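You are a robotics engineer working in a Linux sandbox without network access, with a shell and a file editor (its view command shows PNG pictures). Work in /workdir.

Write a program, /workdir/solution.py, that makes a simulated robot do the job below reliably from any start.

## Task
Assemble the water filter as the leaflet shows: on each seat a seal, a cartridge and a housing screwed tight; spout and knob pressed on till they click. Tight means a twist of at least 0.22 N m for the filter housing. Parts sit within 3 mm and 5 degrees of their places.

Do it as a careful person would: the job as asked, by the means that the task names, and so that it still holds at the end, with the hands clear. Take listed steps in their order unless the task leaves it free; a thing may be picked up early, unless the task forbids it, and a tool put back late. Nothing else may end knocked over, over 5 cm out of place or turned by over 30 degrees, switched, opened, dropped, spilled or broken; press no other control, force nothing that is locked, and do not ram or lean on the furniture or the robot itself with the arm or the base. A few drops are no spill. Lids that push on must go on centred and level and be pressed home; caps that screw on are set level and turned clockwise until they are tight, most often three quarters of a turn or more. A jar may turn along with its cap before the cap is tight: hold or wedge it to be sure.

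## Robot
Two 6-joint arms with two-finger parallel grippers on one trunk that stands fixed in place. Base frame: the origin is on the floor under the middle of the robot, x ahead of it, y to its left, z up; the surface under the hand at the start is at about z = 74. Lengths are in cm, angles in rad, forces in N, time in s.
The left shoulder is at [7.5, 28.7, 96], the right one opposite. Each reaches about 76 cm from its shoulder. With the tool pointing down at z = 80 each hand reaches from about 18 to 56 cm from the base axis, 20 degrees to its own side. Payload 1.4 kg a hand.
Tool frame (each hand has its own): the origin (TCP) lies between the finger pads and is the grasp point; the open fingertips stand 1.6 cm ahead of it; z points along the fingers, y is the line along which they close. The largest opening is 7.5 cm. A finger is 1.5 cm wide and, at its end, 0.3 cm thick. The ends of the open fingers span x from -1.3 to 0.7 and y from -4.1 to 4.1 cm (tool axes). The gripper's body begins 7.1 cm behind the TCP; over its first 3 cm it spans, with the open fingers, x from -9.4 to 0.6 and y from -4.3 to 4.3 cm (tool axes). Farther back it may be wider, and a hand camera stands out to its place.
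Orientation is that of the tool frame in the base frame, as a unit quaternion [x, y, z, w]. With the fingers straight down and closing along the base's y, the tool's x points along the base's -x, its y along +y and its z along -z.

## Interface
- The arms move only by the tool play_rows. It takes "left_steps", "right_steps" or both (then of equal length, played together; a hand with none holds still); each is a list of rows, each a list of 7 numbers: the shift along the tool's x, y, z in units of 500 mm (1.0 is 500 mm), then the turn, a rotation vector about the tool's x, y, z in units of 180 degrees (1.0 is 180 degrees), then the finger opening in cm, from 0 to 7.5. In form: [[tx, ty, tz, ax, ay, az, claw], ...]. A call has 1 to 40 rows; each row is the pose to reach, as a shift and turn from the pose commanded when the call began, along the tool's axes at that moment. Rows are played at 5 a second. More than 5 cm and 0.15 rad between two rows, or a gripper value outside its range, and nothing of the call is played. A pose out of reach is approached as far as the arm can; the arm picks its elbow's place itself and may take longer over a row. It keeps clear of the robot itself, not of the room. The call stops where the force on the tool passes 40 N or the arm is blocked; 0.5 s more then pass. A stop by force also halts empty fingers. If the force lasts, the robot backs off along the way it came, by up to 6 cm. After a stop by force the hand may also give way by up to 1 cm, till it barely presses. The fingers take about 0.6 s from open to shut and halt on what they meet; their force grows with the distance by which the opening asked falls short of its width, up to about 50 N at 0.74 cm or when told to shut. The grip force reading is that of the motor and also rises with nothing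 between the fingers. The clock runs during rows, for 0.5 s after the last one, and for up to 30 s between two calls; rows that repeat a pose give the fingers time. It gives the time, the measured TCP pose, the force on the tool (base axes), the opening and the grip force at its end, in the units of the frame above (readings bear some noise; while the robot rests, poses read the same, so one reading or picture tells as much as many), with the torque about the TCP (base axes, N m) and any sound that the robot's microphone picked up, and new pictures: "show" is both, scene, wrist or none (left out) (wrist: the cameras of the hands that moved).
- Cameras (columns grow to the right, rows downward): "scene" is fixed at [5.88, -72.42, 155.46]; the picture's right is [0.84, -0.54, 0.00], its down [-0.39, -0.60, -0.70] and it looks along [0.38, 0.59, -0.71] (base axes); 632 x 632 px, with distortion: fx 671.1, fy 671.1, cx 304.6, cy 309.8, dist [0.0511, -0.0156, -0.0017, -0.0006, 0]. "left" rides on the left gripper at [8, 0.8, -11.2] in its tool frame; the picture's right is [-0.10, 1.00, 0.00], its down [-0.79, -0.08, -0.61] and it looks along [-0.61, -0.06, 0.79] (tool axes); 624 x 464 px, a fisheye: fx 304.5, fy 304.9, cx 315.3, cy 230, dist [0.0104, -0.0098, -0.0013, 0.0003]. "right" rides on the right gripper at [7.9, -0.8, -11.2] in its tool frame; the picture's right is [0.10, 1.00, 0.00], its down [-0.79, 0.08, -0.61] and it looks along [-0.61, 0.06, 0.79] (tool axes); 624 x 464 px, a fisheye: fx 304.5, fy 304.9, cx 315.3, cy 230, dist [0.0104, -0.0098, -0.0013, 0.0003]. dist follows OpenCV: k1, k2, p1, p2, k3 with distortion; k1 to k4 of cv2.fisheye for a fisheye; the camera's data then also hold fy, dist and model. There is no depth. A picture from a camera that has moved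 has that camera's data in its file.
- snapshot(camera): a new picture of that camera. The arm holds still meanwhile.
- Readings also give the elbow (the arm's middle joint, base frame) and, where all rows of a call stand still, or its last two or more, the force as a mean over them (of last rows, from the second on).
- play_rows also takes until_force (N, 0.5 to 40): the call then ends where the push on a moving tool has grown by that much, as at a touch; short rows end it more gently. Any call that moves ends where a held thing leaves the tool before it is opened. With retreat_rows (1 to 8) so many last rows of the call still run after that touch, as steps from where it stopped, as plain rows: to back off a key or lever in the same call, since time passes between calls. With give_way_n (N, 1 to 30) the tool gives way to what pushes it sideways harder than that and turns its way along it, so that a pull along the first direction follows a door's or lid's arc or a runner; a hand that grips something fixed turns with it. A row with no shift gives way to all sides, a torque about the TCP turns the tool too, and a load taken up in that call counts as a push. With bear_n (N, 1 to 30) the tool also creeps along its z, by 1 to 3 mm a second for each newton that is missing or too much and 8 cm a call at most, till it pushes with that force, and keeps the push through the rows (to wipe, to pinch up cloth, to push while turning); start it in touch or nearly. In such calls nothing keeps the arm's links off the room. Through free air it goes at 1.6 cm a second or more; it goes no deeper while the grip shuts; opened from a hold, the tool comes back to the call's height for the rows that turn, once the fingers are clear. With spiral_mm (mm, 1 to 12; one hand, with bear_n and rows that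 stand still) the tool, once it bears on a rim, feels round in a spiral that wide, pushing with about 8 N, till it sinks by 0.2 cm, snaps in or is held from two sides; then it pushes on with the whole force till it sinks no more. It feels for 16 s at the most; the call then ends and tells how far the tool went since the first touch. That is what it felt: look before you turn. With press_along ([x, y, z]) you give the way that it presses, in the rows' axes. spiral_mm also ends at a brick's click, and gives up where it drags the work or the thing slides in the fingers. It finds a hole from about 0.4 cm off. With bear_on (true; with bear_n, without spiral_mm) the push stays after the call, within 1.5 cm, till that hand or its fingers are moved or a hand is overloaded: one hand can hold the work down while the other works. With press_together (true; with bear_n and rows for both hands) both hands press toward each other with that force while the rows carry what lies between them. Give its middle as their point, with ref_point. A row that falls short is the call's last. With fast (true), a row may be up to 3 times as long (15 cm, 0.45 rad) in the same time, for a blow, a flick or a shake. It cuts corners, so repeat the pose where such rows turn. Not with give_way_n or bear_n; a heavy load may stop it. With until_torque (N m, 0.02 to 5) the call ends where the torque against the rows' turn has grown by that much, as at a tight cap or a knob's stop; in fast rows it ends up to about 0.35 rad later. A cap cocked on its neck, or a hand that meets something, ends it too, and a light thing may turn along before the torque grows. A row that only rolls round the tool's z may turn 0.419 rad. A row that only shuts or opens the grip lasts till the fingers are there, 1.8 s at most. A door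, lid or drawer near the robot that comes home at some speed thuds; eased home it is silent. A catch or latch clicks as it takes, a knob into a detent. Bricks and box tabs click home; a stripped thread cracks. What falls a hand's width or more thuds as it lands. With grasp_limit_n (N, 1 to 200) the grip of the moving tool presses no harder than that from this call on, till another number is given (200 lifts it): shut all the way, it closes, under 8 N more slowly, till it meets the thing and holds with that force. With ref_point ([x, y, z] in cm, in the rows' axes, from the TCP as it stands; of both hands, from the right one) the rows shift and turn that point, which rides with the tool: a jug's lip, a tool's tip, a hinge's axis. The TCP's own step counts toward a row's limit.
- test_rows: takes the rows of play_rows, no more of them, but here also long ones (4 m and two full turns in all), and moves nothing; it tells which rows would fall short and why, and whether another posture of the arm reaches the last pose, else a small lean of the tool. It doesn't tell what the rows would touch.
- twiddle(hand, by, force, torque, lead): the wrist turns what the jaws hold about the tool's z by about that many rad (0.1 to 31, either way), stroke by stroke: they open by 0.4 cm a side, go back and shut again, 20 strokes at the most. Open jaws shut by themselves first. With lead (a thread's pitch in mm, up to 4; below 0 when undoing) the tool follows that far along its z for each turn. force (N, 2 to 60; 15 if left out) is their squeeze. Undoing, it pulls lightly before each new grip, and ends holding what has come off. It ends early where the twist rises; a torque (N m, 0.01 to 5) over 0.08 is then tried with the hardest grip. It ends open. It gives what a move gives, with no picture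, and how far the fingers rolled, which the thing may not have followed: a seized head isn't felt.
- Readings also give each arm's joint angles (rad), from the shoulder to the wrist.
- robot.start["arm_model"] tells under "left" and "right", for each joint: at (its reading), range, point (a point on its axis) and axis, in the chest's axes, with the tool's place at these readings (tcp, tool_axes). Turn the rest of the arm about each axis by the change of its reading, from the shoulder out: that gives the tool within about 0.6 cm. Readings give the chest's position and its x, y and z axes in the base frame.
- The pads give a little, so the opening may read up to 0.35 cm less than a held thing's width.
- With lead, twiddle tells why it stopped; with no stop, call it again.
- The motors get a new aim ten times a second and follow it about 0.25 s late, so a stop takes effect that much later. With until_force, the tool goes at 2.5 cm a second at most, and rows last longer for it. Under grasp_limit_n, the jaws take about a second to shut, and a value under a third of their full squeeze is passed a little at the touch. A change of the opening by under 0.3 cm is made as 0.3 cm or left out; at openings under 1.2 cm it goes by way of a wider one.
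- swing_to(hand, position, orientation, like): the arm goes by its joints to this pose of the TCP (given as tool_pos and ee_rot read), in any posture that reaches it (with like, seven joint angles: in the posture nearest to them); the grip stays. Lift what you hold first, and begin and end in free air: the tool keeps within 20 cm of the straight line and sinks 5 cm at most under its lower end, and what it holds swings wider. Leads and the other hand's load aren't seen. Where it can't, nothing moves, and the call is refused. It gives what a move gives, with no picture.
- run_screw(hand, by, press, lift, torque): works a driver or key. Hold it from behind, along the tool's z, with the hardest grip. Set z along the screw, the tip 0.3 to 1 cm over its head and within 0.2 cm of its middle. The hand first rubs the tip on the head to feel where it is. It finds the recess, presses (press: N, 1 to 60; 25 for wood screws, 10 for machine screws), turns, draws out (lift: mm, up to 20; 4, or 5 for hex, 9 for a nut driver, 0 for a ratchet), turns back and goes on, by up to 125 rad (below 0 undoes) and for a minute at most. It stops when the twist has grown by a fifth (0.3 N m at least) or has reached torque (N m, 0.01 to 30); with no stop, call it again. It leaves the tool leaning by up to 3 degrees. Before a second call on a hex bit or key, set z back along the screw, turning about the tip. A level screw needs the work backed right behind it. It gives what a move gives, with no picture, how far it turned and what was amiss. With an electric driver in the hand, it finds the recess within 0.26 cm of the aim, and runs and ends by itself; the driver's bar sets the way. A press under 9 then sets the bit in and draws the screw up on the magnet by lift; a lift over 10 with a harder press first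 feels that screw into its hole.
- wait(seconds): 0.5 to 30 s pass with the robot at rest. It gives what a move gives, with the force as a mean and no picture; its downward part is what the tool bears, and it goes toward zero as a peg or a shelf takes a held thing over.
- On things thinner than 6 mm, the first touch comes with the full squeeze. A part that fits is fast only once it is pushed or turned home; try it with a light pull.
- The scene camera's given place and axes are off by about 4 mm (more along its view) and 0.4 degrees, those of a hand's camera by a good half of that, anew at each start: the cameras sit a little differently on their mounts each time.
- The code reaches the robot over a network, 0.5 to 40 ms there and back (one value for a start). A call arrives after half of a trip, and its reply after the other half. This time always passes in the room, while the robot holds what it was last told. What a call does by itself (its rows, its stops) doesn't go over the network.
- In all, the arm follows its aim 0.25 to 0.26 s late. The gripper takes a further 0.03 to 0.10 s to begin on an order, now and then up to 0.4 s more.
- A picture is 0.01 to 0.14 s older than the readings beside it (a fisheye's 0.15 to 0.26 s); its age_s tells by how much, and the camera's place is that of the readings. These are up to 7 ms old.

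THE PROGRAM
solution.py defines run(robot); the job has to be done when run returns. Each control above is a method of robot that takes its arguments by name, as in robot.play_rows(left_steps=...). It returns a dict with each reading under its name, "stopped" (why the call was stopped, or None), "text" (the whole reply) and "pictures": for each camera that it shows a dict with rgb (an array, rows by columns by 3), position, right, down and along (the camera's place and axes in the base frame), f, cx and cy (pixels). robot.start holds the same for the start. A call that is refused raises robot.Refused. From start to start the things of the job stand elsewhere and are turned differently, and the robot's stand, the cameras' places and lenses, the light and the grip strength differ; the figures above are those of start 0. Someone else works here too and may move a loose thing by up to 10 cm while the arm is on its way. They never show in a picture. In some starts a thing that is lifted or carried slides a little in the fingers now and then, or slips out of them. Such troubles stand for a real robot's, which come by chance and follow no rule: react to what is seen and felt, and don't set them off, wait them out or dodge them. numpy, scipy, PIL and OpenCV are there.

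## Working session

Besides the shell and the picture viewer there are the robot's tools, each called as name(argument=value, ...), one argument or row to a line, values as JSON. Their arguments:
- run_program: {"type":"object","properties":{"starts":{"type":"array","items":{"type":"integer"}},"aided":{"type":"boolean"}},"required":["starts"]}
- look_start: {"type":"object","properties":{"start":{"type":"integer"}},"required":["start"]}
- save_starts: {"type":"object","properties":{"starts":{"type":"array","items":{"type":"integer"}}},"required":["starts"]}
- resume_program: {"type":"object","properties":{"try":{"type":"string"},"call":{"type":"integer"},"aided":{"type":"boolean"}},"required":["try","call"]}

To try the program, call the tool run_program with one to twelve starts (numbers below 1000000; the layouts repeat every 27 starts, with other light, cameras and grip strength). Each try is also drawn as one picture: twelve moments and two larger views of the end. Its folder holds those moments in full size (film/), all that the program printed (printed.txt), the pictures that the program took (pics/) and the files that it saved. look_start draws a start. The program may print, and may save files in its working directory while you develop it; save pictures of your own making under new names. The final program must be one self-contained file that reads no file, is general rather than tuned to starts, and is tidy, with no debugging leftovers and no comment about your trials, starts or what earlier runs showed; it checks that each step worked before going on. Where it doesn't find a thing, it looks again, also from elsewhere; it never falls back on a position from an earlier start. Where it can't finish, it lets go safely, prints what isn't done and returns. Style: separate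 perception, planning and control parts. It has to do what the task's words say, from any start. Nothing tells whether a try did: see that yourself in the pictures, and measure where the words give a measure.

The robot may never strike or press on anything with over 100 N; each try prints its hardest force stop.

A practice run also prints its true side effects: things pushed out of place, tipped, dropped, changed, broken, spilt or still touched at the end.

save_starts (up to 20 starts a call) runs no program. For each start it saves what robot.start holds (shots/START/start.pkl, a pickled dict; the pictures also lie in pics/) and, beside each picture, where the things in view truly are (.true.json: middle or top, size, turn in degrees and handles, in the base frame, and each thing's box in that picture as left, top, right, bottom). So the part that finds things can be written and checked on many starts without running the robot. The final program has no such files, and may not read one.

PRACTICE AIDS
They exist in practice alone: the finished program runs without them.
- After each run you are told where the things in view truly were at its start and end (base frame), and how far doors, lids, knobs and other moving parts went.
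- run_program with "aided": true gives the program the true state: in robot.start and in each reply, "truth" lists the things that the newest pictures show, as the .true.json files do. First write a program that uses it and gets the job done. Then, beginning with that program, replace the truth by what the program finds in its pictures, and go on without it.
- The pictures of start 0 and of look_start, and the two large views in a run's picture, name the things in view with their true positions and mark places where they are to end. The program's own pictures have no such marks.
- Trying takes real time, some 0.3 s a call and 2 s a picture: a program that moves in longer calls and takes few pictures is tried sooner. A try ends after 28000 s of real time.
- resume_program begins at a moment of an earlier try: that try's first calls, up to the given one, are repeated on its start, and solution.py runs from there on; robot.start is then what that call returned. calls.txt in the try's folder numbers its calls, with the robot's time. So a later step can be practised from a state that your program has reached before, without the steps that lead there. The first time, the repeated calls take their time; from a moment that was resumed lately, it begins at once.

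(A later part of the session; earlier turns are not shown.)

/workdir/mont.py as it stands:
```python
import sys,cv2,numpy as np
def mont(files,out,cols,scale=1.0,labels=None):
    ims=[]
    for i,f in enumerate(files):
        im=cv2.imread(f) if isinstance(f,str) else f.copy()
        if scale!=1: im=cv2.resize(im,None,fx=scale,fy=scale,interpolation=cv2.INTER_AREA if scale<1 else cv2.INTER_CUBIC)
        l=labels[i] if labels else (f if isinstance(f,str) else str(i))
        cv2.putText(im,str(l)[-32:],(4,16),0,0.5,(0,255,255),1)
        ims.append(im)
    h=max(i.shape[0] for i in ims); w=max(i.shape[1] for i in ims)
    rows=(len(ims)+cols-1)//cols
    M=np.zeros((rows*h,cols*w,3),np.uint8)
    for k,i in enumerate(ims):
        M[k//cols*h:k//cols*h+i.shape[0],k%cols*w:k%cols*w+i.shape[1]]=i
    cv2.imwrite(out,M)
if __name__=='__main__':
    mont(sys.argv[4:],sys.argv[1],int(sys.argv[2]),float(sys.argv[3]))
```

View /workdir/v/a.png

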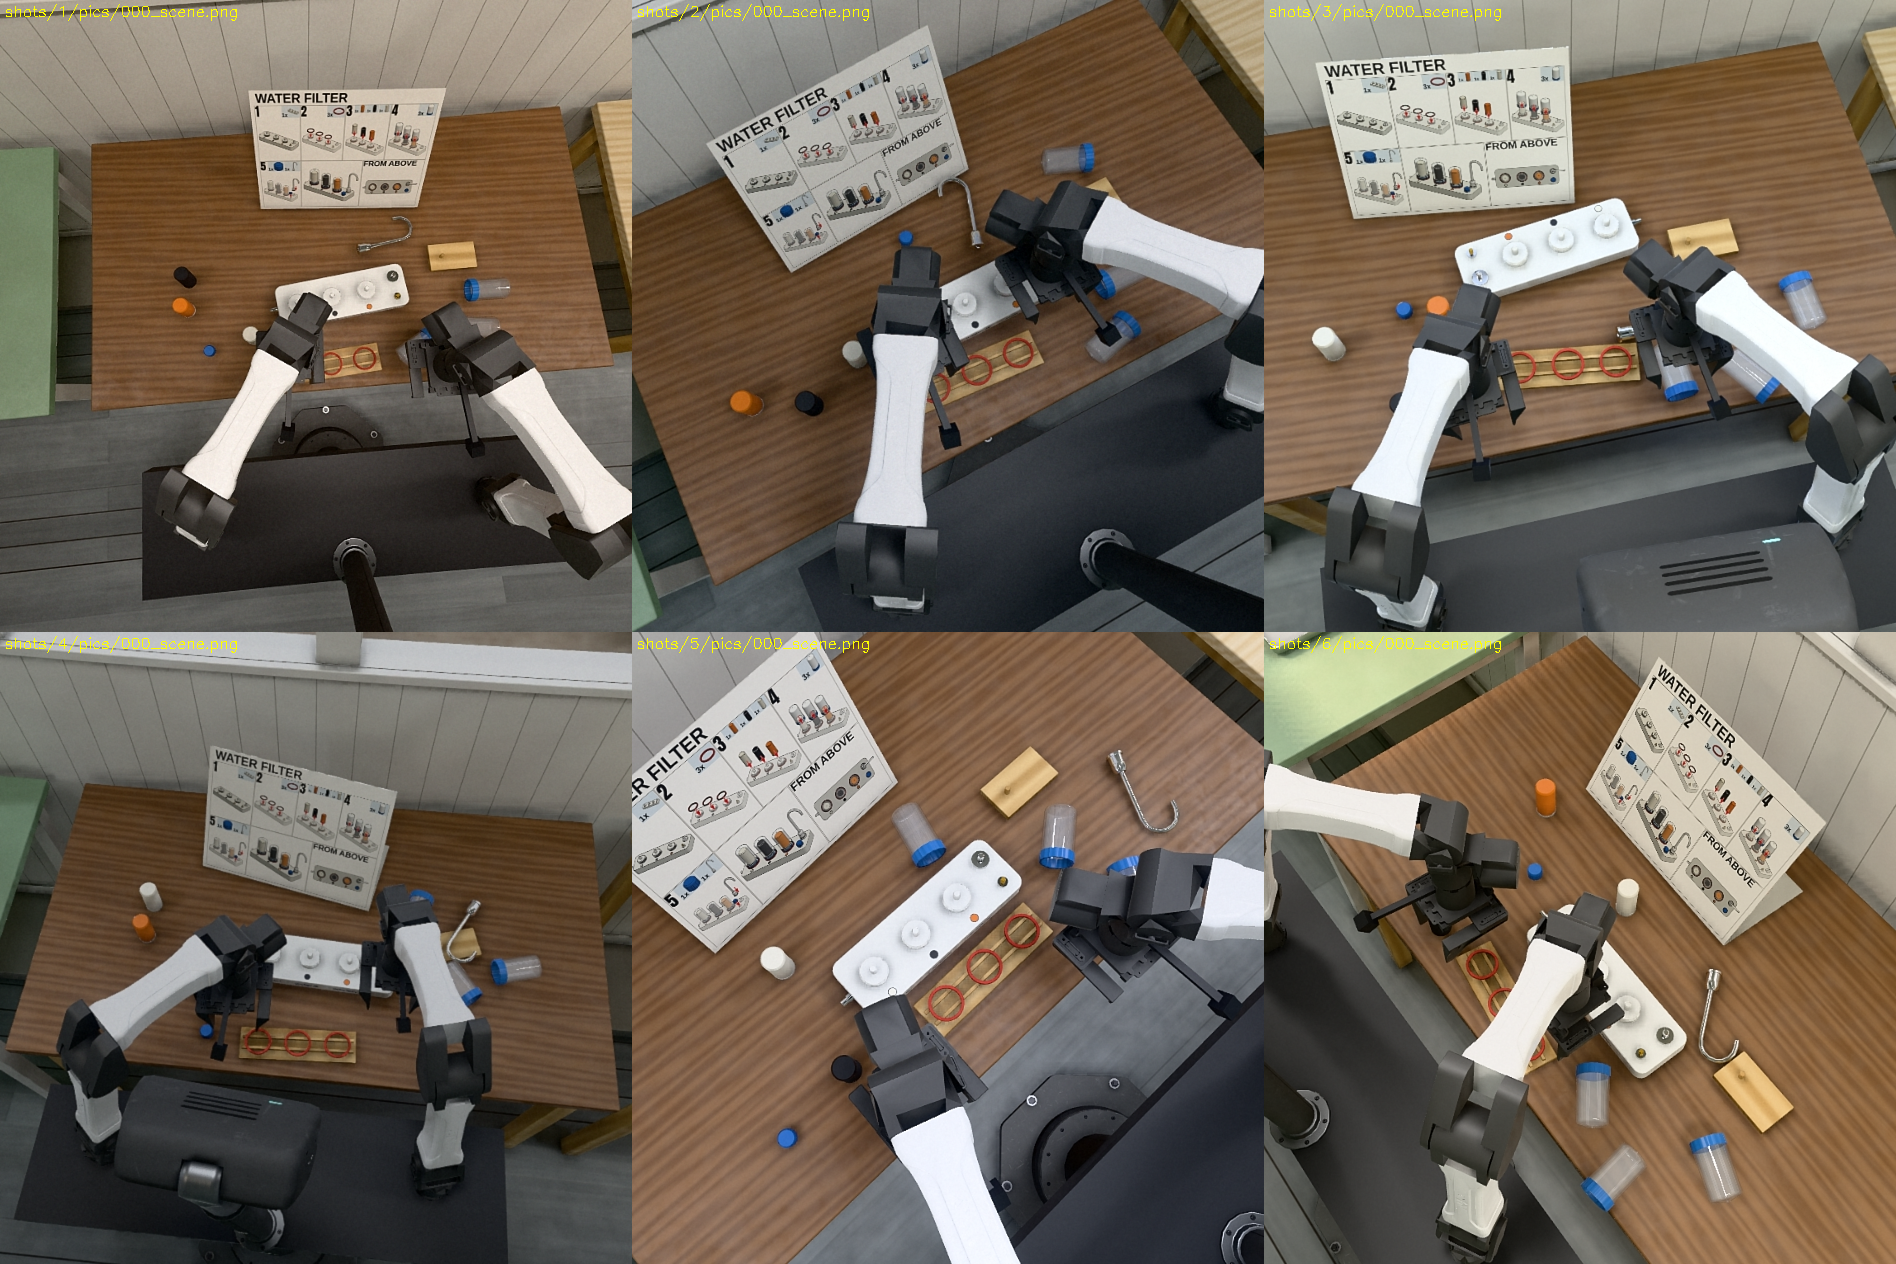

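View /workdir/v/c.png

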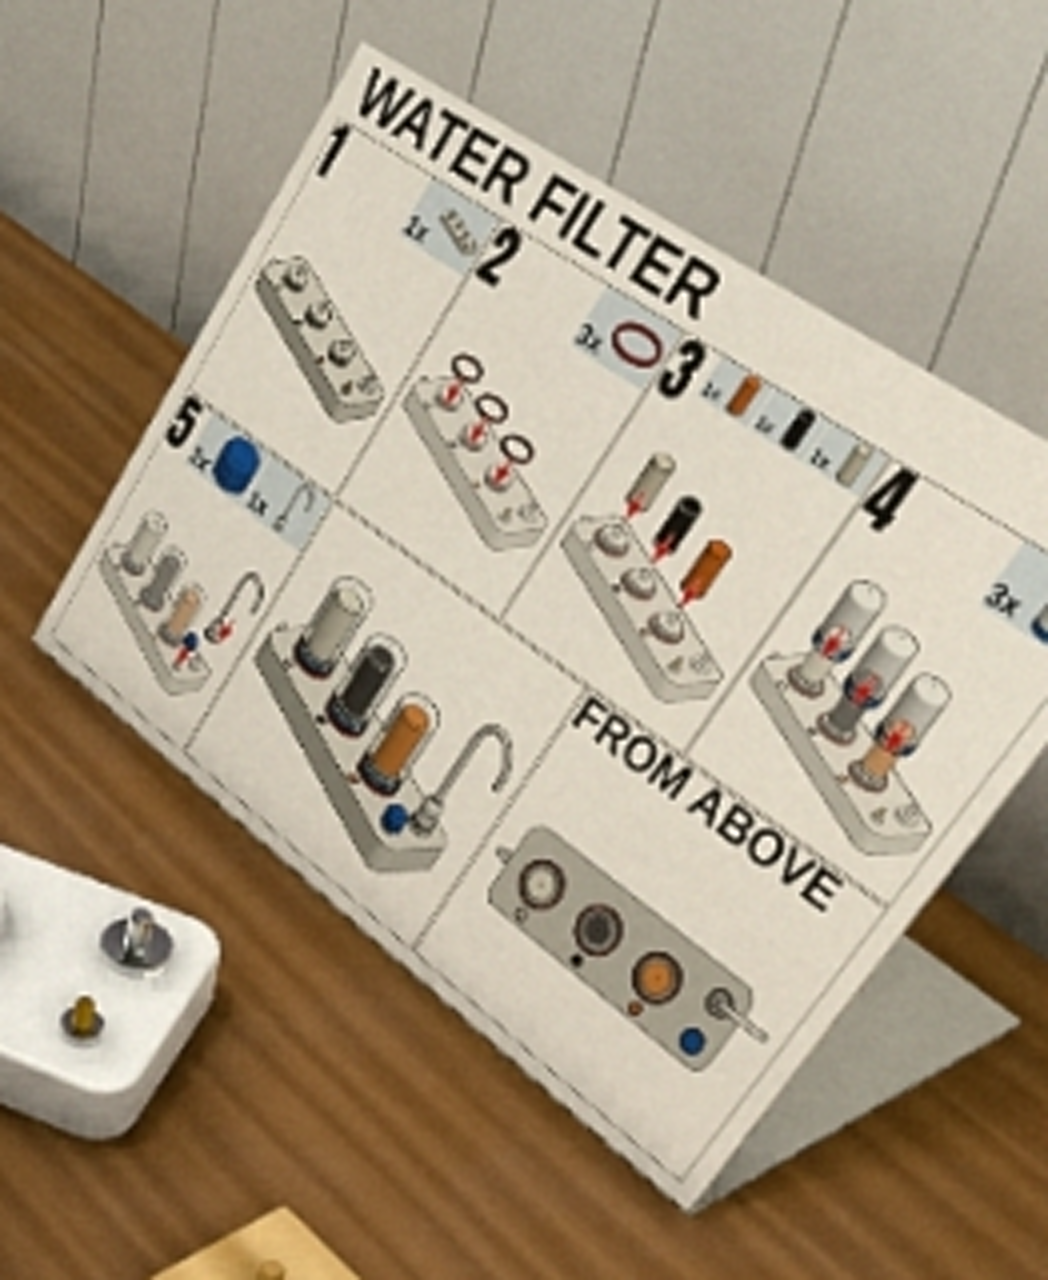

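```bash
cd /workdir; cat > truth.py <<'E'
import json,glob,pickle,numpy as np
def truth(s):
    out=[]
    for c in ('scene','left','right'):
        for t in json.load(open(f'/workdir/shots/{s}/pics/000_{c}.true.json'))['things']:
            if not any(o['name']==t['name'] and o['centre']==t['centre'] for o in out): out.append(t)
    return sorted(out,key=lambda t:t['name'])
def start(s): return pickle.load(open(f'/workdir/shots/{s}/start.pkl','rb'))
if __name__=='__main__':
    names={}
    for s in range(40):
        for t in truth(s): names.setdefault(t['name'],[]).append((s,t))
    for n,l in names.items():
        print(n, set(tuple(t['size']) for s,t in l), set(tuple(t['foot_top_z']) for s,t in l), set(t['tilt'] for s,t in l))
        print('   ',' '.join(f"{s}:({t['centre'][0]:.0f},{t['centre'][1]:.0f},{t['yaw']:.0f})" for s,t in l if s<30))
    for s in range(40):
        p=start(s)['pictures']; print(s,p['scene']['position'],p['scene']['along'],p['scene']['f'],p['scene']['rgb'].shape,p['left']['f'],p['left']['rgb'].shape,p['left']['model'],start(s)['left_tool_pos'],start(s)['right_tool_pos'])
E
python3 truth.py
```

```text
black carbon cartridge {(3.8, 3.8, 7.5)} {(74.0, 81.5)} {0}
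    0:(51,37,81) 1:(61,35,63) 2:(40,32,33) 3:(40,29,-156) 4:(41,20,-34) 5:(50,24,63) 6:(32,20,165) 7:(60,37,25) 8:(69,24,56) 9:(65,2,-72) 10:(66,28,111) 11:(66,27,-159) 12:(32,47,117) 13:(37,18,-162) 14:(45,34,23) 15:(40,32,95) 16:(34,44,-123) 17:(44,50,-155) 18:(52,38,-169) 19:(28,38,147) 20:(44,17,-55) 21:(42,34,146) 22:(45,48,161) 23:(52,30,-32) 24:(53,49,-144) 25:(55,35,-69) 26:(54,6,-126) 27:(51,37,81) 28:(61,35,63) 29:(40,32,33)
filter housing {(5.6, 5.6, 10.0)} {(73.9, 79.7), (74.0, 84.0), (74.0, 79.6)} {0, 90}
    0:(52,-49,174) 0:(46,-32,14) 0:(30,-31,111) 1:(38,-21,120) 1:(42,-37,-97) 1:(52,-41,-91) 2:(35,-31,-91) 2:(25,-22,103) 2:(62,-34,68) 3:(45,-43,-176) 3:(34,-30,36) 3:(38,-17,3) 4:(49,-36,37) 4:(65,-27,163) 4:(54,-50,-75) 5:(40,-28,153) 5:(55,-26,-50) 5:(71,-9,-14) 6:(29,-34,7) 6:(42,-43,-113) 6:(34,-22,-129) 7:(49,-31,-68) 7:(37,-17,46) 7:(50,-19,5) 8:(77,-16,170) 8:(44,-49,135) 8:(48,-39,156) 9:(36,-30,-75) 9:(64,-28,-164) 9:(36,-44,95) 10:(50,-24,89) 10:(36,-31,-3) 10:(58,-30,-88) 11:(39,-16,-152) 11:(39,-28,30) 11:(42,-46,123) 12:(41,-36,-61) 12:(29,-17,-99) 12:(57,4,46) 13:(32,-22,-82) 13:(45,-27,46) 13:(30,-36,-3) 14:(38,-25,175) 14:(27,-33,-89) 14:(56,-10,22) 15:(57,-6,-121) 15:(50,-28,-172) 15:(34,-29,-25) 16:(40,-32,101) 16:(30,-23,35) 16:(43,-18,-24) 17:(41,-33,60) 17:(28,-24,173) 17:(29,-40,-80) 18:(35,-18,134) 18:(50,-36,-87) 18:(51,-13,-69) 19:(38,-18,-67) 19:(29,-19,93) 19:(60,-15,-149) 20:(41,-33,-15) 20:(30,-37,86) 20:(28,-24,91) 21:(62,-21,-3) 21:(32,-28,63) 21:(41,-30,152) 22:(44,-17,148) 22:(32,-26,23) 22:(45,-36,155) 23:(66,-34,-7) 23:(42,-33,66) 23:(30,-18,-11) 24:(36,-28,100) 24:(31,-14,12) 24:(52,-44,-113) 25:(46,-37,84) 25:(33,-28,124) 25:(50,-26,-65) 26:(34,-19,164) 26:(55,-12,-116) 26:(31,-31,-151) 27:(52,-49,174) 27:(46,-32,14)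 27:(30,-31,111) 28:(38,-21,120) 28:(42,-37,-97) 28:(52,-41,-91) 29:(35,-31,-91) 29:(25,-22,103) 29:(62,-34,68)
orange mineral cartridge {(3.8, 3.8, 7.5)} {(74.0, 81.5)} {0}
    0:(43,21,-92) 1:(53,36,-62) 2:(46,42,-100) 3:(56,21,89) 4:(55,35,94) 5:(42,24,6) 6:(63,29,126) 7:(33,34,147) 8:(48,28,30) 9:(34,12,76) 10:(35,24,-1) 11:(55,35,-34) 12:(62,19,66) 13:(61,-1,108) 14:(54,11,-7) 15:(53,37,-14) 16:(61,21,-153) 17:(49,34,-131) 18:(50,46,-66) 19:(47,43,89) 20:(32,17,73) 21:(60,13,-134) 22:(55,38,-139) 23:(68,20,-75) 24:(61,27,-11) 25:(36,47,85) 26:(58,25,102) 27:(43,21,-92) 28:(53,36,-62) 29:(46,42,-100)
seal rest {(25.0, 7.0, 1.6)} {(74.0, 75.6)} {0}
    0:(35,-3,-92) 1:(36,0,-86) 2:(32,2,-95) 3:(43,1,-97) 4:(32,-3,-87) 5:(47,-2,-89) 6:(32,0,-98) 7:(37,4,-90) 8:(43,-3,-98) 9:(34,-10,-88) 10:(39,5,-85) 11:(38,6,-81) 12:(29,17,-91) 13:(29,-0,-87) 14:(28,10,-94) 15:(28,8,-97) 16:(31,1,-88) 17:(35,-4,-65) 18:(40,6,-90) 19:(28,16,-78) 20:(27,-3,-98) 21:(33,-8,-81) 22:(32,-4,-85) 23:(43,-8,-99) 24:(36,5,-88) 25:(40,3,-79) 26:(29,4,-97) 27:(35,-3,-92) 28:(36,0,-86) 29:(32,2,-95)
sealing ring {(5.7, 5.7, 0.5)} {(75.6, 76.1)} {0}
    0:(35,6,-92) 0:(35,-3,-92) 0:(35,-11,-92) 1:(36,9,-86) 1:(36,0,-86) 1:(37,-8,-86) 2:(33,11,-95) 2:(32,2,-95) 2:(31,-6,-95) 3:(44,9,-97) 3:(43,1,-97) 3:(42,-8,-98) 4:(32,6,-87) 4:(32,-3,-87) 4:(32,-11,-87) 5:(47,6,-89) 5:(47,-2,-89) 5:(47,-11,-89) 6:(33,8,-98) 6:(32,0,-98) 6:(31,-8,-98) 7:(37,13,-90) 7:(37,4,-90) 7:(37,-4,-90) 8:(45,5,-98) 8:(43,-3,-98) 8:(42,-12,-98) 9:(34,-1,-88) 9:(34,-10,-88) 9:(34,-18,-88) 10:(38,14,-85) 10:(39,5,-85) 10:(40,-3,-85) 11:(36,14,-81) 11:(38,6,-81) 11:(39,-3,-81) 12:(30,25,-91) 12:(29,17,-91) 12:(29,8,-91) 13:(28,8,-87) 13:(29,-0,-87) 13:(29,-9,-87) 14:(28,18,-94) 14:(28,10,-94) 14:(27,1,-94) 15:(29,17,-97) 15:(28,8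,-97) 15:(26,-0,-97) 16:(31,10,-88) 16:(31,1,-88) 16:(31,-7,-88) 17:(31,4,-65) 17:(35,-4,-65) 17:(38,-12,-65) 18:(40,14,-90) 18:(40,6,-90) 18:(40,-3,-90) 19:(26,24,-78) 19:(28,16,-78) 19:(30,8,-78) 20:(28,5,-98) 20:(27,-3,-98) 20:(26,-12,-98) 21:(31,0,-81) 21:(33,-8,-81) 21:(34,-17,-81) 22:(31,4,-85) 22:(32,-4,-85) 22:(32,-13,-85) 23:(44,1,-99) 23:(43,-8,-99) 23:(42,-16,-99) 24:(36,13,-88) 24:(36,5,-88) 24:(37,-4,-88) 25:(38,11,-79) 25:(40,3,-79) 25:(41,-5,-79) 26:(30,12,-97) 26:(29,4,-97) 26:(28,-5,-97) 27:(35,6,-92) 27:(35,-3,-92) 27:(35,-11,-92) 28:(36,9,-86) 28:(36,0,-86) 28:(37,-8,-86) 29:(33,11,-95) 29:(32,2,-95) 29:(31,-6,-95)
spout holder {(12.0, 7.0, 3.0)} {(74.0, 77.0)} {0}
    0:(56,-34,-90) 1:(62,-34,-90) 2:(52,-34,-90) 3:(62,-29,-90) 4:(59,-35,-73) 5:(66,-29,-90) 6:(56,-37,-91) 8:(66,-34,-90) 9:(51,-37,-72) 10:(67,-20,-91) 11:(59,-26,-108) 12:(57,-11,-89) 13:(62,-23,-107) 14:(52,-29,-90) 15:(63,-24,-114) 16:(60,-18,-105) 17:(52,-29,-73) 19:(52,-19,-90) 20:(55,-38,-103) 21:(56,-34,-90) 22:(58,-32,-95) 23:(56,-34,-82) 24:(59,-34,-94) 25:(60,-21,-65) 26:(49,-26,-97) 27:(56,-34,-90) 28:(62,-34,-90) 29:(52,-34,-90)
swivel spout {(7.9, 2.9, 16.0)} {(72.9, 77.0), (72.3, 78.1), (73.0, 75.9), (72.5, 78.4), (72.4, 77.9), (73.8, 77.7), (74.4, 77.3), (72.4, 78.8), (72.5, 79.2), (74.0, 77.5), (72.7, 78.5), (73.7, 78.0), (72.3, 78.2), (72.2, 80.2), (72.4, 78.6), (72.8, 78.5), (72.5, 77.8)} {98, 99, 86, 87, 88, 90, 94, 95}
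    0:(40,-38,71) 1:(69,-17,9) 2:(62,-10,69) 3:(49,-17,2) 4:(62,-39,-119) 5:(50,-43,-112) 6:(60,-25,-52) 7:(63,-18,152) 8:(44,-22,167) 9:(49,-39,166) 10:(73,-21,-22) 11:(66,-32,-66) 12:(53,-19,-47) 13:(68,-25,-29) 14:(37,-40,178) 15:(58,-28,111) 16:(60,-24,-132) 17:(52,-35,-36) 18:(33,-27,32) 19:(55,-1,-28) 20:(48,-44,32) 21:(36,-41,-3) 22:(65,-23,127) 23:(46,-48,43) 24:(50,-32,32) 25:(61,-29,133) 26:(52,-25,-170) 27:(40,-38,71) 28:(69,-17,9) 29:(62,-10,69)
tap knob {(2.8, 2.8, 1.9)} {(74.0, 75.9)} {0}
    0:(30,13,84) 1:(42,30,116) 2:(62,2,-19) 3:(59,27,-7) 4:(33,17,-153) 5:(48,38,26) 6:(52,18,122) 7:(73,18,51) 8:(56,25,-71) 9:(25,-5,-44) 10:(51,34,-164) 11:(46,31,-48) 12:(60,32,118) 13:(40,26,-14) 14:(37,50,88) 15:(50,50,61) 16:(36,29,87) 17:(32,14,-32) 18:(41,21,-85) 19:(42,44,-96) 20:(25,37,134) 21:(49,35,-170) 22:(37,17,-137) 23:(48,13,68) 24:(28,5,94) 25:(30,28,-34) 26:(35,29,-85) 27:(30,13,84) 28:(42,30,116) 29:(62,2,-19)
water filter base {(35.0, 11.0, 6.7)} {(74.0, 80.7)} {0}
    0:(54,-4,-63) 1:(53,-3,-84) 2:(44,-3,-90) 3:(65,-1,98) 4:(51,-5,-93) 5:(58,1,-90) 6:(47,-7,-91) 7:(56,13,-89) 8:(61,-1,86) 9:(48,-7,-93) 10:(53,4,-82) 11:(55,3,-78) 12:(43,8,-90) 13:(48,3,-94) 14:(41,1,-91) 15:(42,7,-93) 16:(46,7,-89) 17:(53,8,-99) 18:(64,6,-88) 19:(43,11,-90) 20:(45,-8,-96) 21:(47,-4,-91) 22:(55,8,-100) 23:(58,-4,89) 24:(51,3,-101) 25:(56,10,101) 26:(43,6,-90) 27:(54,-4,-63) 28:(53,-3,-84) 29:(44,-3,-90)
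white sediment cartridge {(3.8, 3.8, 7.5)} {(74.0, 81.5)} {0}
    0:(36,22,-13) 1:(45,19,-84) 2:(45,21,50) 3:(54,41,-91) 4:(63,35,-136) 5:(69,22,72) 6:(61,2,66) 7:(73,8,-124) 8:(64,32,-100) 9:(63,-8,-17) 10:(67,11,-32) 11:(46,38,-168) 12:(53,16,-176) 13:(35,32,-50) 14:(57,20,170) 15:(55,8,35) 16:(36,21,-113) 17:(29,31,38) 18:(62,40,-88) 19:(56,48,58) 20:(56,7,-98) 21:(66,25,-91) 22:(41,8,-9) 23:(45,19,105) 24:(36,31,-156) 25:(32,22,74) 26:(36,38,153) 27:(36,22,-13) 28:(45,19,-84) 29:(45,21,50)
0 [  5.88 -72.42 155.46] [ 0.3826  0.591  -0.7101] 671.1 (632, 632, 3) 304.5 (464, 624, 3) fisheye [26.4, 8.41, 99.48] [28.51, -17.38, 100.77]
1 [ 30.8    7.17 181.46] [ 0.175  -0.0141 -0.9845] 422.1 (632, 632, 3) 304.5 (464, 624, 3) fisheye [32.3, 9.12, 97.0] [28.34, -17.66, 99.61]
2 [ 18.35  18.31 186.14] [ 0.2456 -0.127  -0.961 ] 596.7 (632, 632, 3) 304.5 (464, 624, 3) fisheye [30.57, 13.39, 100.77] [31.89, -9.54, 97.09]
3 [1.7000e-01 1.0080e+01 2.1048e+02] [ 0.3569 -0.0745 -0.9312] 807.2 (632, 632, 3) 304.5 (464, 624, 3) fisheye [29.36, 15.78, 97.15] [30.36, -13.75, 97.15]
4 [-10.18  -9.78 215.3 ] [ 0.4302  0.0436 -0.9017] 676.7 (632, 632, 3) 304.5 (464, 624, 3) fisheye [26.34, 6.87, 100.78] [34.32, -19.61, 97.13]
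5 [ 36.04  18.36 182.9 ] [ 0.1746 -0.1619 -0.9712] 682.9 (632, 632, 3) 304.5 (464, 624, 3) fisheye [34.73, 18.97, 97.04] [31.54, -11.12, 97.04]
6 [  8.6 -48.2 209.5] [ 0.2626  0.3391 -0.9033] 831.1 (632, 632, 3) 304.5 (464, 624, 3) fisheye [26.37, 6.88, 97.15] [30.03, -14.57, 97.04]
7 [ 28.5   16.72 184.32] [ 0.2192 -0.0878 -0.9717] 655.0 (632, 632, 3) 304.5 (464, 624, 3) fisheye [34.08, 19.15, 96.94] [26.83, -4.97, 96.94]
8 [ 40.09  -2.35 184.91] [ 0.0873 -0.0894 -0.9922] 560.9 (632, 632, 3) 304.5 (464, 624, 3) fisheye [30.64, 13.1, 97.17] [34.18, -19.69, 97.13]
9 [ 28.64 -15.48 183.36] [ 0.1113  0.0028 -0.9938] 645.6 (632, 632, 3) 304.5 (464, 624, 3) fisheye [27.1, 4.71, 97.25] [27.49, -18.93, 102.17]
10 [ 11.42 -15.56 178.26] [ 0.3735  0.2156 -0.9022] 553.6 (632, 632, 3) 304.5 (464, 624, 3) fisheye [31.59, 10.54, 97.17] [30.9, -12.8, 97.05]
11 [  9.7   -5.28 216.31] [ 2.539e-01  8.000e-04 -9.672e-01] 718.6 (632, 632, 3) 304.5 (464, 624, 3) fisheye [31.06, 12.2, 99.53] [30.06, -14.5, 97.15]
12 [ 13.58   9.5  183.96] [ 0.2159 -0.0335 -0.9758] 605.8 (632, 632, 3) 304.5 (464, 624, 3) fisheye [27.38, 19.02, 101.96] [27.18, -2.98, 96.96]
13 [-20.71 152.78 130.17] [ 0.3624 -0.8995 -0.2442] 861.5 (632, 632, 3) 304.5 (464, 624, 3) fisheye [26.81, 4.75, 97.29] [32.3, -22.69, 97.04]
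14 [ 15.22 -22.62 185.54] [ 0.1947  0.2345 -0.9524] 695.5 (632, 632, 3) 304.5 (464, 624, 3) fisheye [34.39, 19.64, 97.05] [32.14, -9.08, 96.99]
15 [ 17.29  19.92 191.66] [ 0.1939 -0.0795 -0.9778] 716.3 (632, 632, 3) 304.5 (464, 624, 3) fisheye [27.47, 18.97, 102.84] [31.79, -10.46, 97.07]
16 [ 15.11 -22.82 217.75] [ 0.1955  0.2107 -0.9578] 773.9 (632, 632, 3) 304.5 (464, 624, 3) fisheye [24.84, 47.57, 102.65] [30.71, -12.89, 97.04]
17 [  3.32 -31.89 222.58] [ 0.2142  0.1473 -0.9656] 770.8 (632, 632, 3) 304.5 (464, 624, 3) fisheye [29.39, 15.59, 97.14] [31.68, -10.73, 97.14]
18 [  6.71   4.92 214.27] [ 0.2998  0.0234 -0.9537] 720.2 (632, 632, 3) 304.5 (464, 624, 3) fisheye [32.31, 22.65, 97.11] [26.88, -5.43, 100.34]
19 [ 11.24  19.97 217.  ] [ 0.196  -0.0321 -0.9801] 861.5 (632, 632, 3) 304.5 (464, 624, 3) fisheye [28.84, 27.05, 97.09] [27.28, -0.65, 96.98]
20 [-15.03  16.67 216.45] [ 0.3664 -0.137  -0.9203] 861.5 (632, 632, 3) 304.5 (464, 624, 3) fisheye [26.36, 6.95, 100.93] [29.98, -14.72, 102.19]
21 [  0.43  -1.99 212.6 ] [ 0.3102 -0.0254 -0.9503] 810.1 (632, 632, 3) 304.5 (464, 624, 3) fisheye [25.91, 8.51, 102.72] [29.53, -15.72, 100.82]
22 [ 12.29  -1.45 184.82] [ 0.2707  0.025  -0.9623] 564.9 (632, 632, 3) 304.5 (464, 624, 3) fisheye [30.91, 12.36, 97.19] [30.71, -13.01, 97.15]
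23 [ 25.62  14.4  183.65] [ 0.1964 -0.2281 -0.9536] 571.6 (632, 632, 3) 304.5 (464, 624, 3) fisheye [30.38, 13.87, 97.16] [29.87, -14.87, 97.16]
24 [  3.27 -28.47 218.46] [ 0.3138  0.1664 -0.9348] 802.7 (632, 632, 3) 304.5 (464, 624, 3) fisheye [30.38, 13.54, 97.14] [30.07, -14.49, 100.19]
25 [ 10.01  12.33 184.5 ] [ 0.3349 -0.0908 -0.9379] 489.2 (632, 632, 3) 304.5 (464, 624, 3) fisheye [27.81, 18.64, 102.45] [28.8, -42.19, 96.92]
26 [ 20.4  -30.73 175.09] [ 0.1417  0.3059 -0.9415] 558.5 (632, 632, 3) 304.5 (464, 624, 3) fisheye [30.92, 12.46, 97.08] [32.12, -8.99, 96.96]
27 [ 21.55 -25.79 185.51] [ 0.1366  0.1238 -0.9829] 606.5 (632, 632, 3) 304.5 (464, 624, 3) fisheye [26.71, 6.41, 99.83] [34.28, -19.49, 97.12]
28 [ 20.33   2.62 215.67] [ 0.1912 -0.0265 -0.9812] 736.1 (632, 632, 3) 304.5 (464, 624, 3) fisheye [31.48, 11.13, 97.1] [34.64, -19.07, 97.01]
29 [ 10.53   1.38 185.43] [ 0.2625  0.0209 -0.9647] 567.2 (632, 632, 3) 304.5 (464, 624, 3) fisheye [34.63, 19.23, 97.03] [30.45, -13.75, 97.06]
30 [ 28.4    3.46 182.8 ] [ 0.1779 -0.0323 -0.9835] 599.0 (632, 632, 3) 304.5 (464, 624, 3) fisheye [31.33, 11.46, 97.22] [32.05, -9.76, 97.11]
31 [-12.37 -16.38 214.07] [ 0.4472  0.0917 -0.8897] 671.2 (632, 632, 3) 304.5 (464, 624, 3) fisheye [26.73, 5.33, 97.28] [29.52, -15.74, 97.14]
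32 [ 36.37  -4.88 186.  ] [ 0.1143 -0.0012 -0.9934] 618.7 (632, 632, 3) 304.5 (464, 624, 3) fisheye [30.81, 12.64, 97.07] [31.89, -9.72, 97.01]
33 [ 22.6  -21.58 182.29] [ 0.2726  0.1745 -0.9462] 693.1 (632, 632, 3) 304.5 (464, 624, 3) fisheye [31.52, 10.8, 97.08] [30.67, -13.03, 97.03]
34 [ 30.84  20.88 183.89] [ 0.1986 -0.1243 -0.9722] 748.2 (632, 632, 3) 304.5 (464, 624, 3) fisheye [27.32, 18.7, 101.58] [26.91, -4.56, 96.97]
35 [ 25.68 -20.32 188.98] [ 0.1575  0.1441 -0.977 ] 616.0 (632, 632, 3) 304.5 (464, 624, 3) fisheye [27.05, 44.95, 97.01] [33.62, -20.63, 97.13]
36 [ -1.25 -14.23 211.89] [ 0.3194 -0.0203 -0.9474] 861.5 (632, 632, 3) 304.5 (464, 624, 3) fisheye [26.89, 5.48, 97.18] [29.7, -25.88, 97.09]
37 [ 27.87 -24.9  180.94] [ 0.1422  0.2569 -0.9559] 547.8 (632, 632, 3) 304.5 (464, 624, 3) fisheye [34.68, 19.06, 97.01] [30.91, -13.34, 97.32]
38 [ 27.4   -8.73 184.46] [ 0.1423  0.0386 -0.9891] 500.4 (632, 632, 3) 304.5 (464, 624, 3) fisheye [31.4, 11.26, 97.17] [31.48, -11.03, 97.14]
39 [ -2.85 122.52 125.01] [ 0.3199 -0.8941 -0.3136] 861.5 (632, 632, 3) 304.5 (464, 624, 3) fisheye [34.66, 30.09, 97.02] [27.11, -2.69, 96.98]
```

View /workdir/v/b.png

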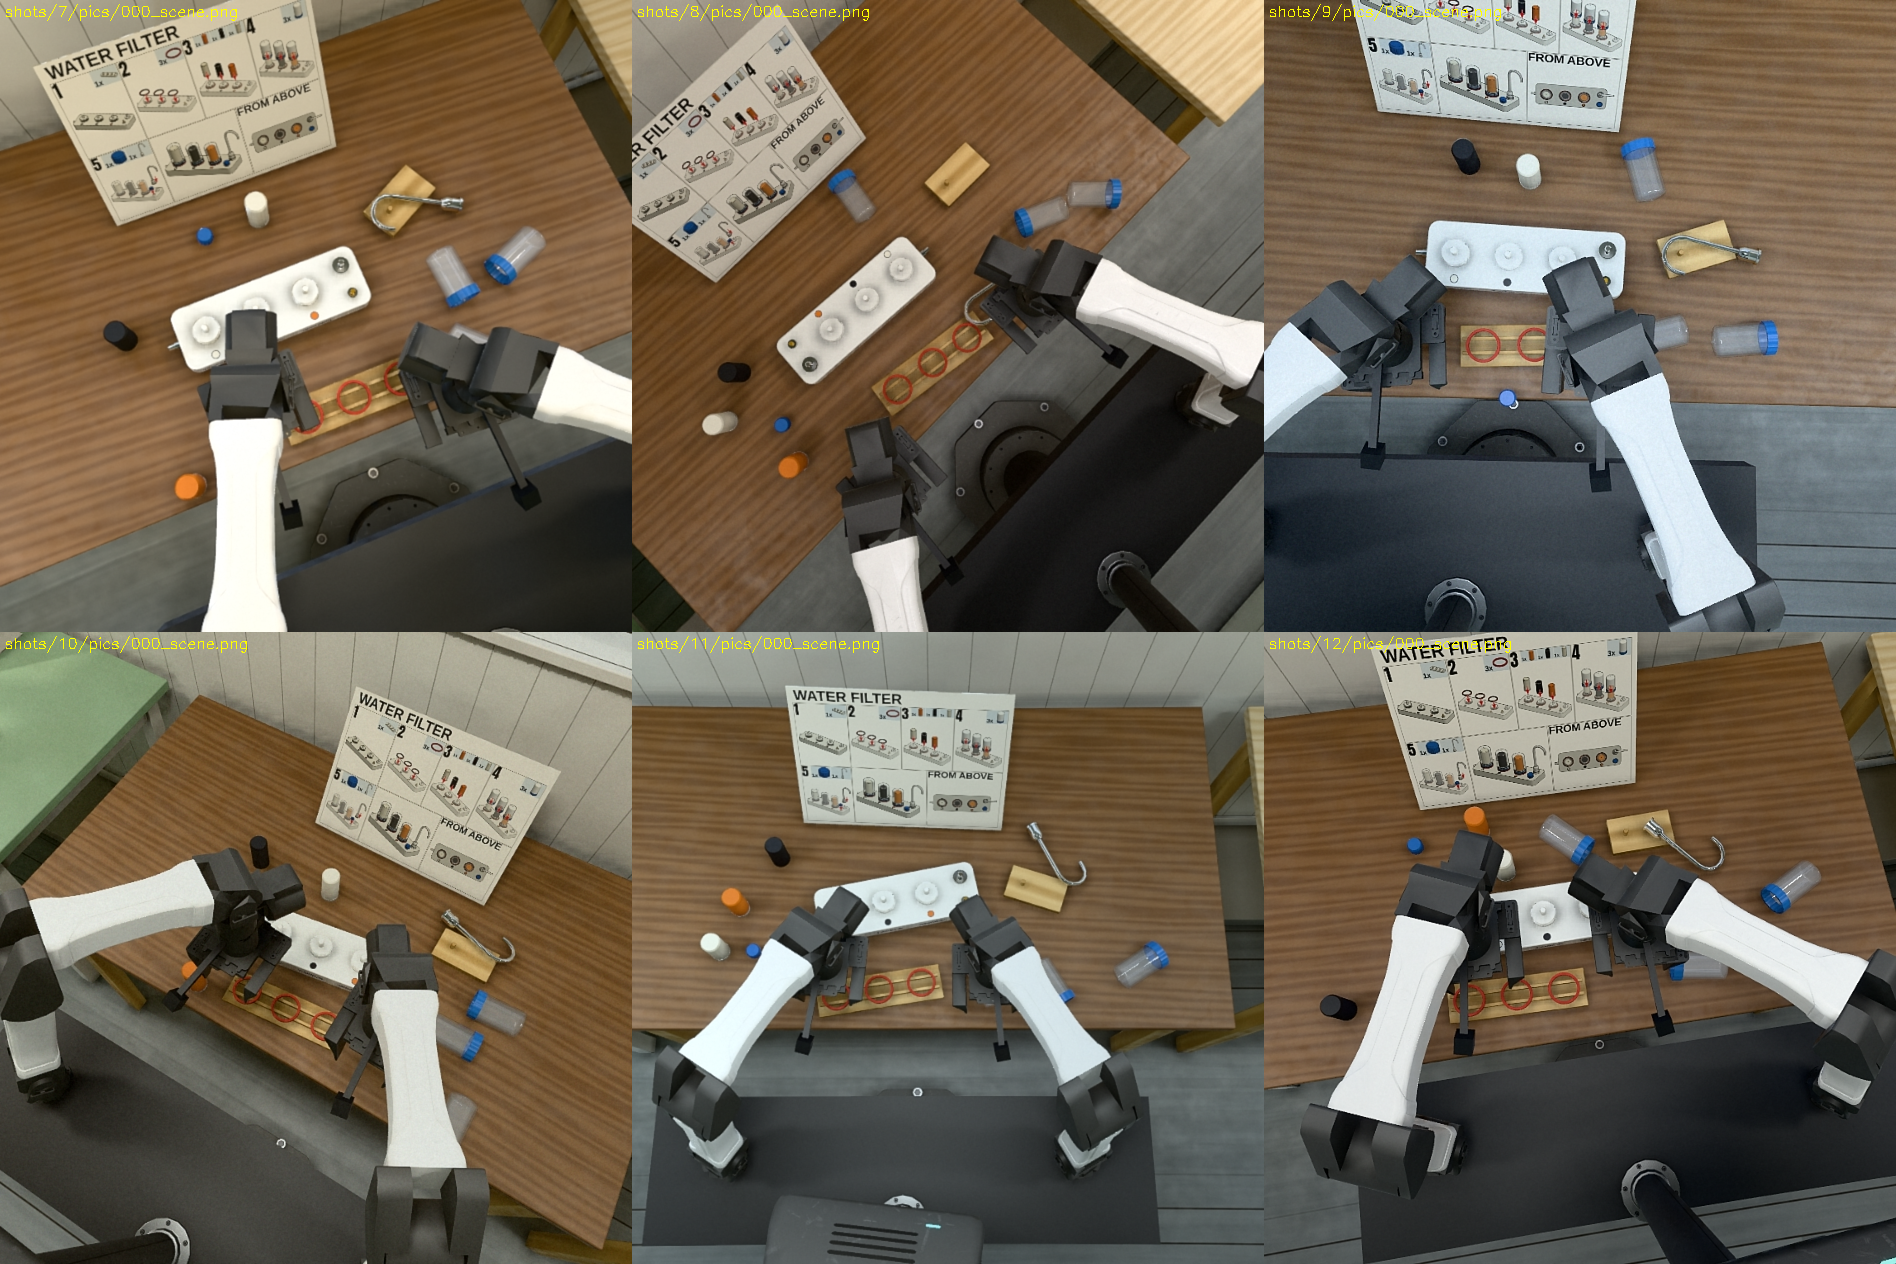

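```bash
cd /workdir; python3 mont.py v/a.png 4 0.75 shots/{13,14,15,16,17,18,19,20}/pics/000_scene.png
python3 mont.py v/b.png 4 0.75 shots/{21,22,23,24,25,26,27,39}/pics/000_scene.png; python3 - <<'E'
from truth import *
for s in range(27):
    for t in truth(s):
        if t['name']=='filter housing' and t['tilt']!=90: print(s,t)
        if t['name']=='swivel spout': print(s,t)
E
```

```text
0 {'name': 'swivel spout', 'centre': [39.9, -38.3, 75.0], 'size': [7.9, 2.9, 16.0], 'yaw': 71.0, 'tilt': 94, 'foot_top_z': [72.9, 77.0], 'box': [321, 454, 433, 526]}
1 {'name': 'swivel spout', 'centre': [69.2, -17.2, 75.0], 'size': [7.9, 2.9, 16.0], 'yaw': 9.0, 'tilt': 94, 'foot_top_z': [72.9, 77.0], 'box': [356, 216, 413, 255]}
2 {'name': 'swivel spout', 'centre': [62.0, -10.0, 75.5], 'size': [7.9, 2.9, 16.0], 'yaw': 69.0, 'tilt': 94, 'foot_top_z': [72.4, 78.6], 'box': [306, 177, 353, 250]}
3 {'name': 'swivel spout', 'centre': [49.2, -17.1, 75.0], 'size': [7.9, 2.9, 16.0], 'yaw': 2.0, 'tilt': 94, 'foot_top_z': [72.9, 77.0], 'box': [352, 325, 370, 343]}
4 {'name': 'swivel spout', 'centre': [61.7, -39.0, 75.8], 'size': [7.9, 2.9, 16.0], 'yaw': -119.0, 'tilt': 87, 'foot_top_z': [73.8, 77.7], 'box': [446, 268, 481, 331]}
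5 {'name': 'swivel spout', 'centre': [50.5, -43.4, 75.0], 'size': [7.9, 2.9, 16.0], 'yaw': -112.0, 'tilt': 94, 'foot_top_z': [72.9, 77.0], 'box': [473, 117, 548, 202]}
6 {'name': 'swivel spout', 'centre': [59.9, -24.6, 75.0], 'size': [7.9, 2.9, 16.0], 'yaw': -52.0, 'tilt': 94, 'foot_top_z': [72.9, 77.0], 'box': [434, 337, 475, 432]}
7 {'name': 'swivel spout', 'centre': [62.9, -17.9, 75.8], 'size': [7.9, 2.9, 16.0], 'yaw': 152.0, 'tilt': 86, 'foot_top_z': [73.7, 78.0], 'box': [370, 193, 463, 231]}
8 {'name': 'swivel spout', 'centre': [43.6, -21.9, 75.9], 'size': [7.9, 2.9, 16.0], 'yaw': 167.0, 'tilt': 94, 'foot_top_z': [72.5, 79.2], 'box': [332, 283, 364, 325]}
9 {'name': 'swivel spout', 'centre': [49.2, -38.6, 75.8], 'size': [7.9, 2.9, 16.0], 'yaw': 166.0, 'tilt': 90, 'foot_top_z': [74.4, 77.3], 'box': [397, 234, 497, 276]}
10 {'name': 'swivel spout', 'centre': [72.9, -21.2, 75.2], 'size': [7.9, 2.9, 16.0], 'yaw': -22.0, 'tilt': 87, 'foot_top_z': [72.3, 78.1], 'box': [440, 277, 516, 331]}
11 {'name': 'swivel spout', 'centre': [66.5, -31.6, 75.2], 'size': [7.9, 2.9, 16.0], 'yaw': -66.0, 'tilt': 87, 'foot_top_z': [72.4, 77.9], 'box': [394, 190, 455, 255]}
12 {'name': 'swivel spout', 'centre': [53.3, -19.4, 75.7], 'size': [7.9, 2.9, 16.0], 'yaw': -47.0, 'tilt': 99, 'foot_top_z': [72.8, 78.5], 'box': [379, 185, 461, 240]}
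13 {'name': 'swivel spout', 'centre': [68.2, -24.7, 75.1], 'size': [7.9, 2.9, 16.0], 'yaw': -29.0, 'tilt': 88, 'foot_top_z': [72.5, 77.8], 'box': [224, 328, 268, 344]}
14 {'name': 'swivel spout', 'centre': [37.1, -40.5, 75.0], 'size': [7.9, 2.9, 16.0], 'yaw': 178.0, 'tilt': 94, 'foot_top_z': [72.9, 77.0], 'box': [447, 488, 552, 576]}
15 {'name': 'swivel spout', 'centre': [57.6, -28.1, 75.7], 'size': [7.9, 2.9, 16.0], 'yaw': 111.0, 'tilt': 88, 'foot_top_z': [74.0, 77.5], 'box': [435, 101, 495, 136]}
16 {'name': 'swivel spout', 'centre': [59.8, -24.4, 75.2], 'size': [7.9, 2.9, 16.0], 'yaw': -132.0, 'tilt': 87, 'foot_top_z': [72.3, 78.2], 'box': [444, 353, 531, 397]}
17 {'name': 'swivel spout', 'centre': [52.3, -34.8, 75.6], 'size': [7.9, 2.9, 16.0], 'yaw': -36.0, 'tilt': 98, 'foot_top_z': [72.7, 78.5], 'box': [423, 268, 482, 344]}
18 {'name': 'swivel spout', 'centre': [33.1, -27.1, 74.4], 'size': [7.9, 2.9, 16.0], 'yaw': 32.0, 'tilt': 90, 'foot_top_z': [73.0, 75.9], 'box': [445, 378, 513, 445]}
19 {'name': 'swivel spout', 'centre': [54.6, -1.2, 75.0], 'size': [7.9, 2.9, 16.0], 'yaw': -28.0, 'tilt': 94, 'foot_top_z': [72.9, 77.0], 'box': [335, 191, 432, 232]}
20 {'name': 'swivel spout', 'centre': [48.1, -43.9, 75.0], 'size': [7.9, 2.9, 16.0], 'yaw': 32.0, 'tilt': 94, 'foot_top_z': [72.9, 77.0], 'box': [474, 177, 511, 209]}
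21 {'name': 'swivel spout', 'centre': [36.2, -41.3, 75.0], 'size': [7.9, 2.9, 16.0], 'yaw': -3.0, 'tilt': 94, 'foot_top_z': [72.9, 77.0], 'box': [510, 320, 558, 358]}
22 {'name': 'swivel spout', 'centre': [65.4, -23.2, 75.7], 'size': [7.9, 2.9, 16.0], 'yaw': 127.0, 'tilt': 99, 'foot_top_z': [72.8, 78.5], 'box': [399, 187, 470, 242]}
23 {'name': 'swivel spout', 'centre': [46.3, -48.3, 75.0], 'size': [7.9, 2.9, 16.0], 'yaw': 43.0, 'tilt': 94, 'foot_top_z': [72.9, 77.0], 'box': [406, 162, 444, 208]}
24 {'name': 'swivel spout', 'centre': [50.5, -31.9, 76.2], 'size': [7.9, 2.9, 16.0], 'yaw': 32.0, 'tilt': 95, 'foot_top_z': [72.2, 80.2], 'box': [395, 363, 481, 411]}
25 {'name': 'filter housing', 'centre': [50.5, -25.6, 79.0], 'size': [5.6, 5.6, 10.0], 'yaw': -65.0, 'tilt': 0, 'foot_top_z': [74.0, 84.0], 'box': [399, 254, 431, 291]}
25 {'name': 'swivel spout', 'centre': [61.4, -28.6, 75.6], 'size': [7.9, 2.9, 16.0], 'yaw': 133.0, 'tilt': 94, 'foot_top_z': [72.4, 78.8], 'box': [379, 220, 445, 249]}
26 {'name': 'swivel spout', 'centre': [52.3, -25.0, 75.4], 'size': [7.9, 2.9, 16.0], 'yaw': -170.0, 'tilt': 94, 'foot_top_z': [72.5, 78.4], 'box': [417, 368, 502, 437]}
```

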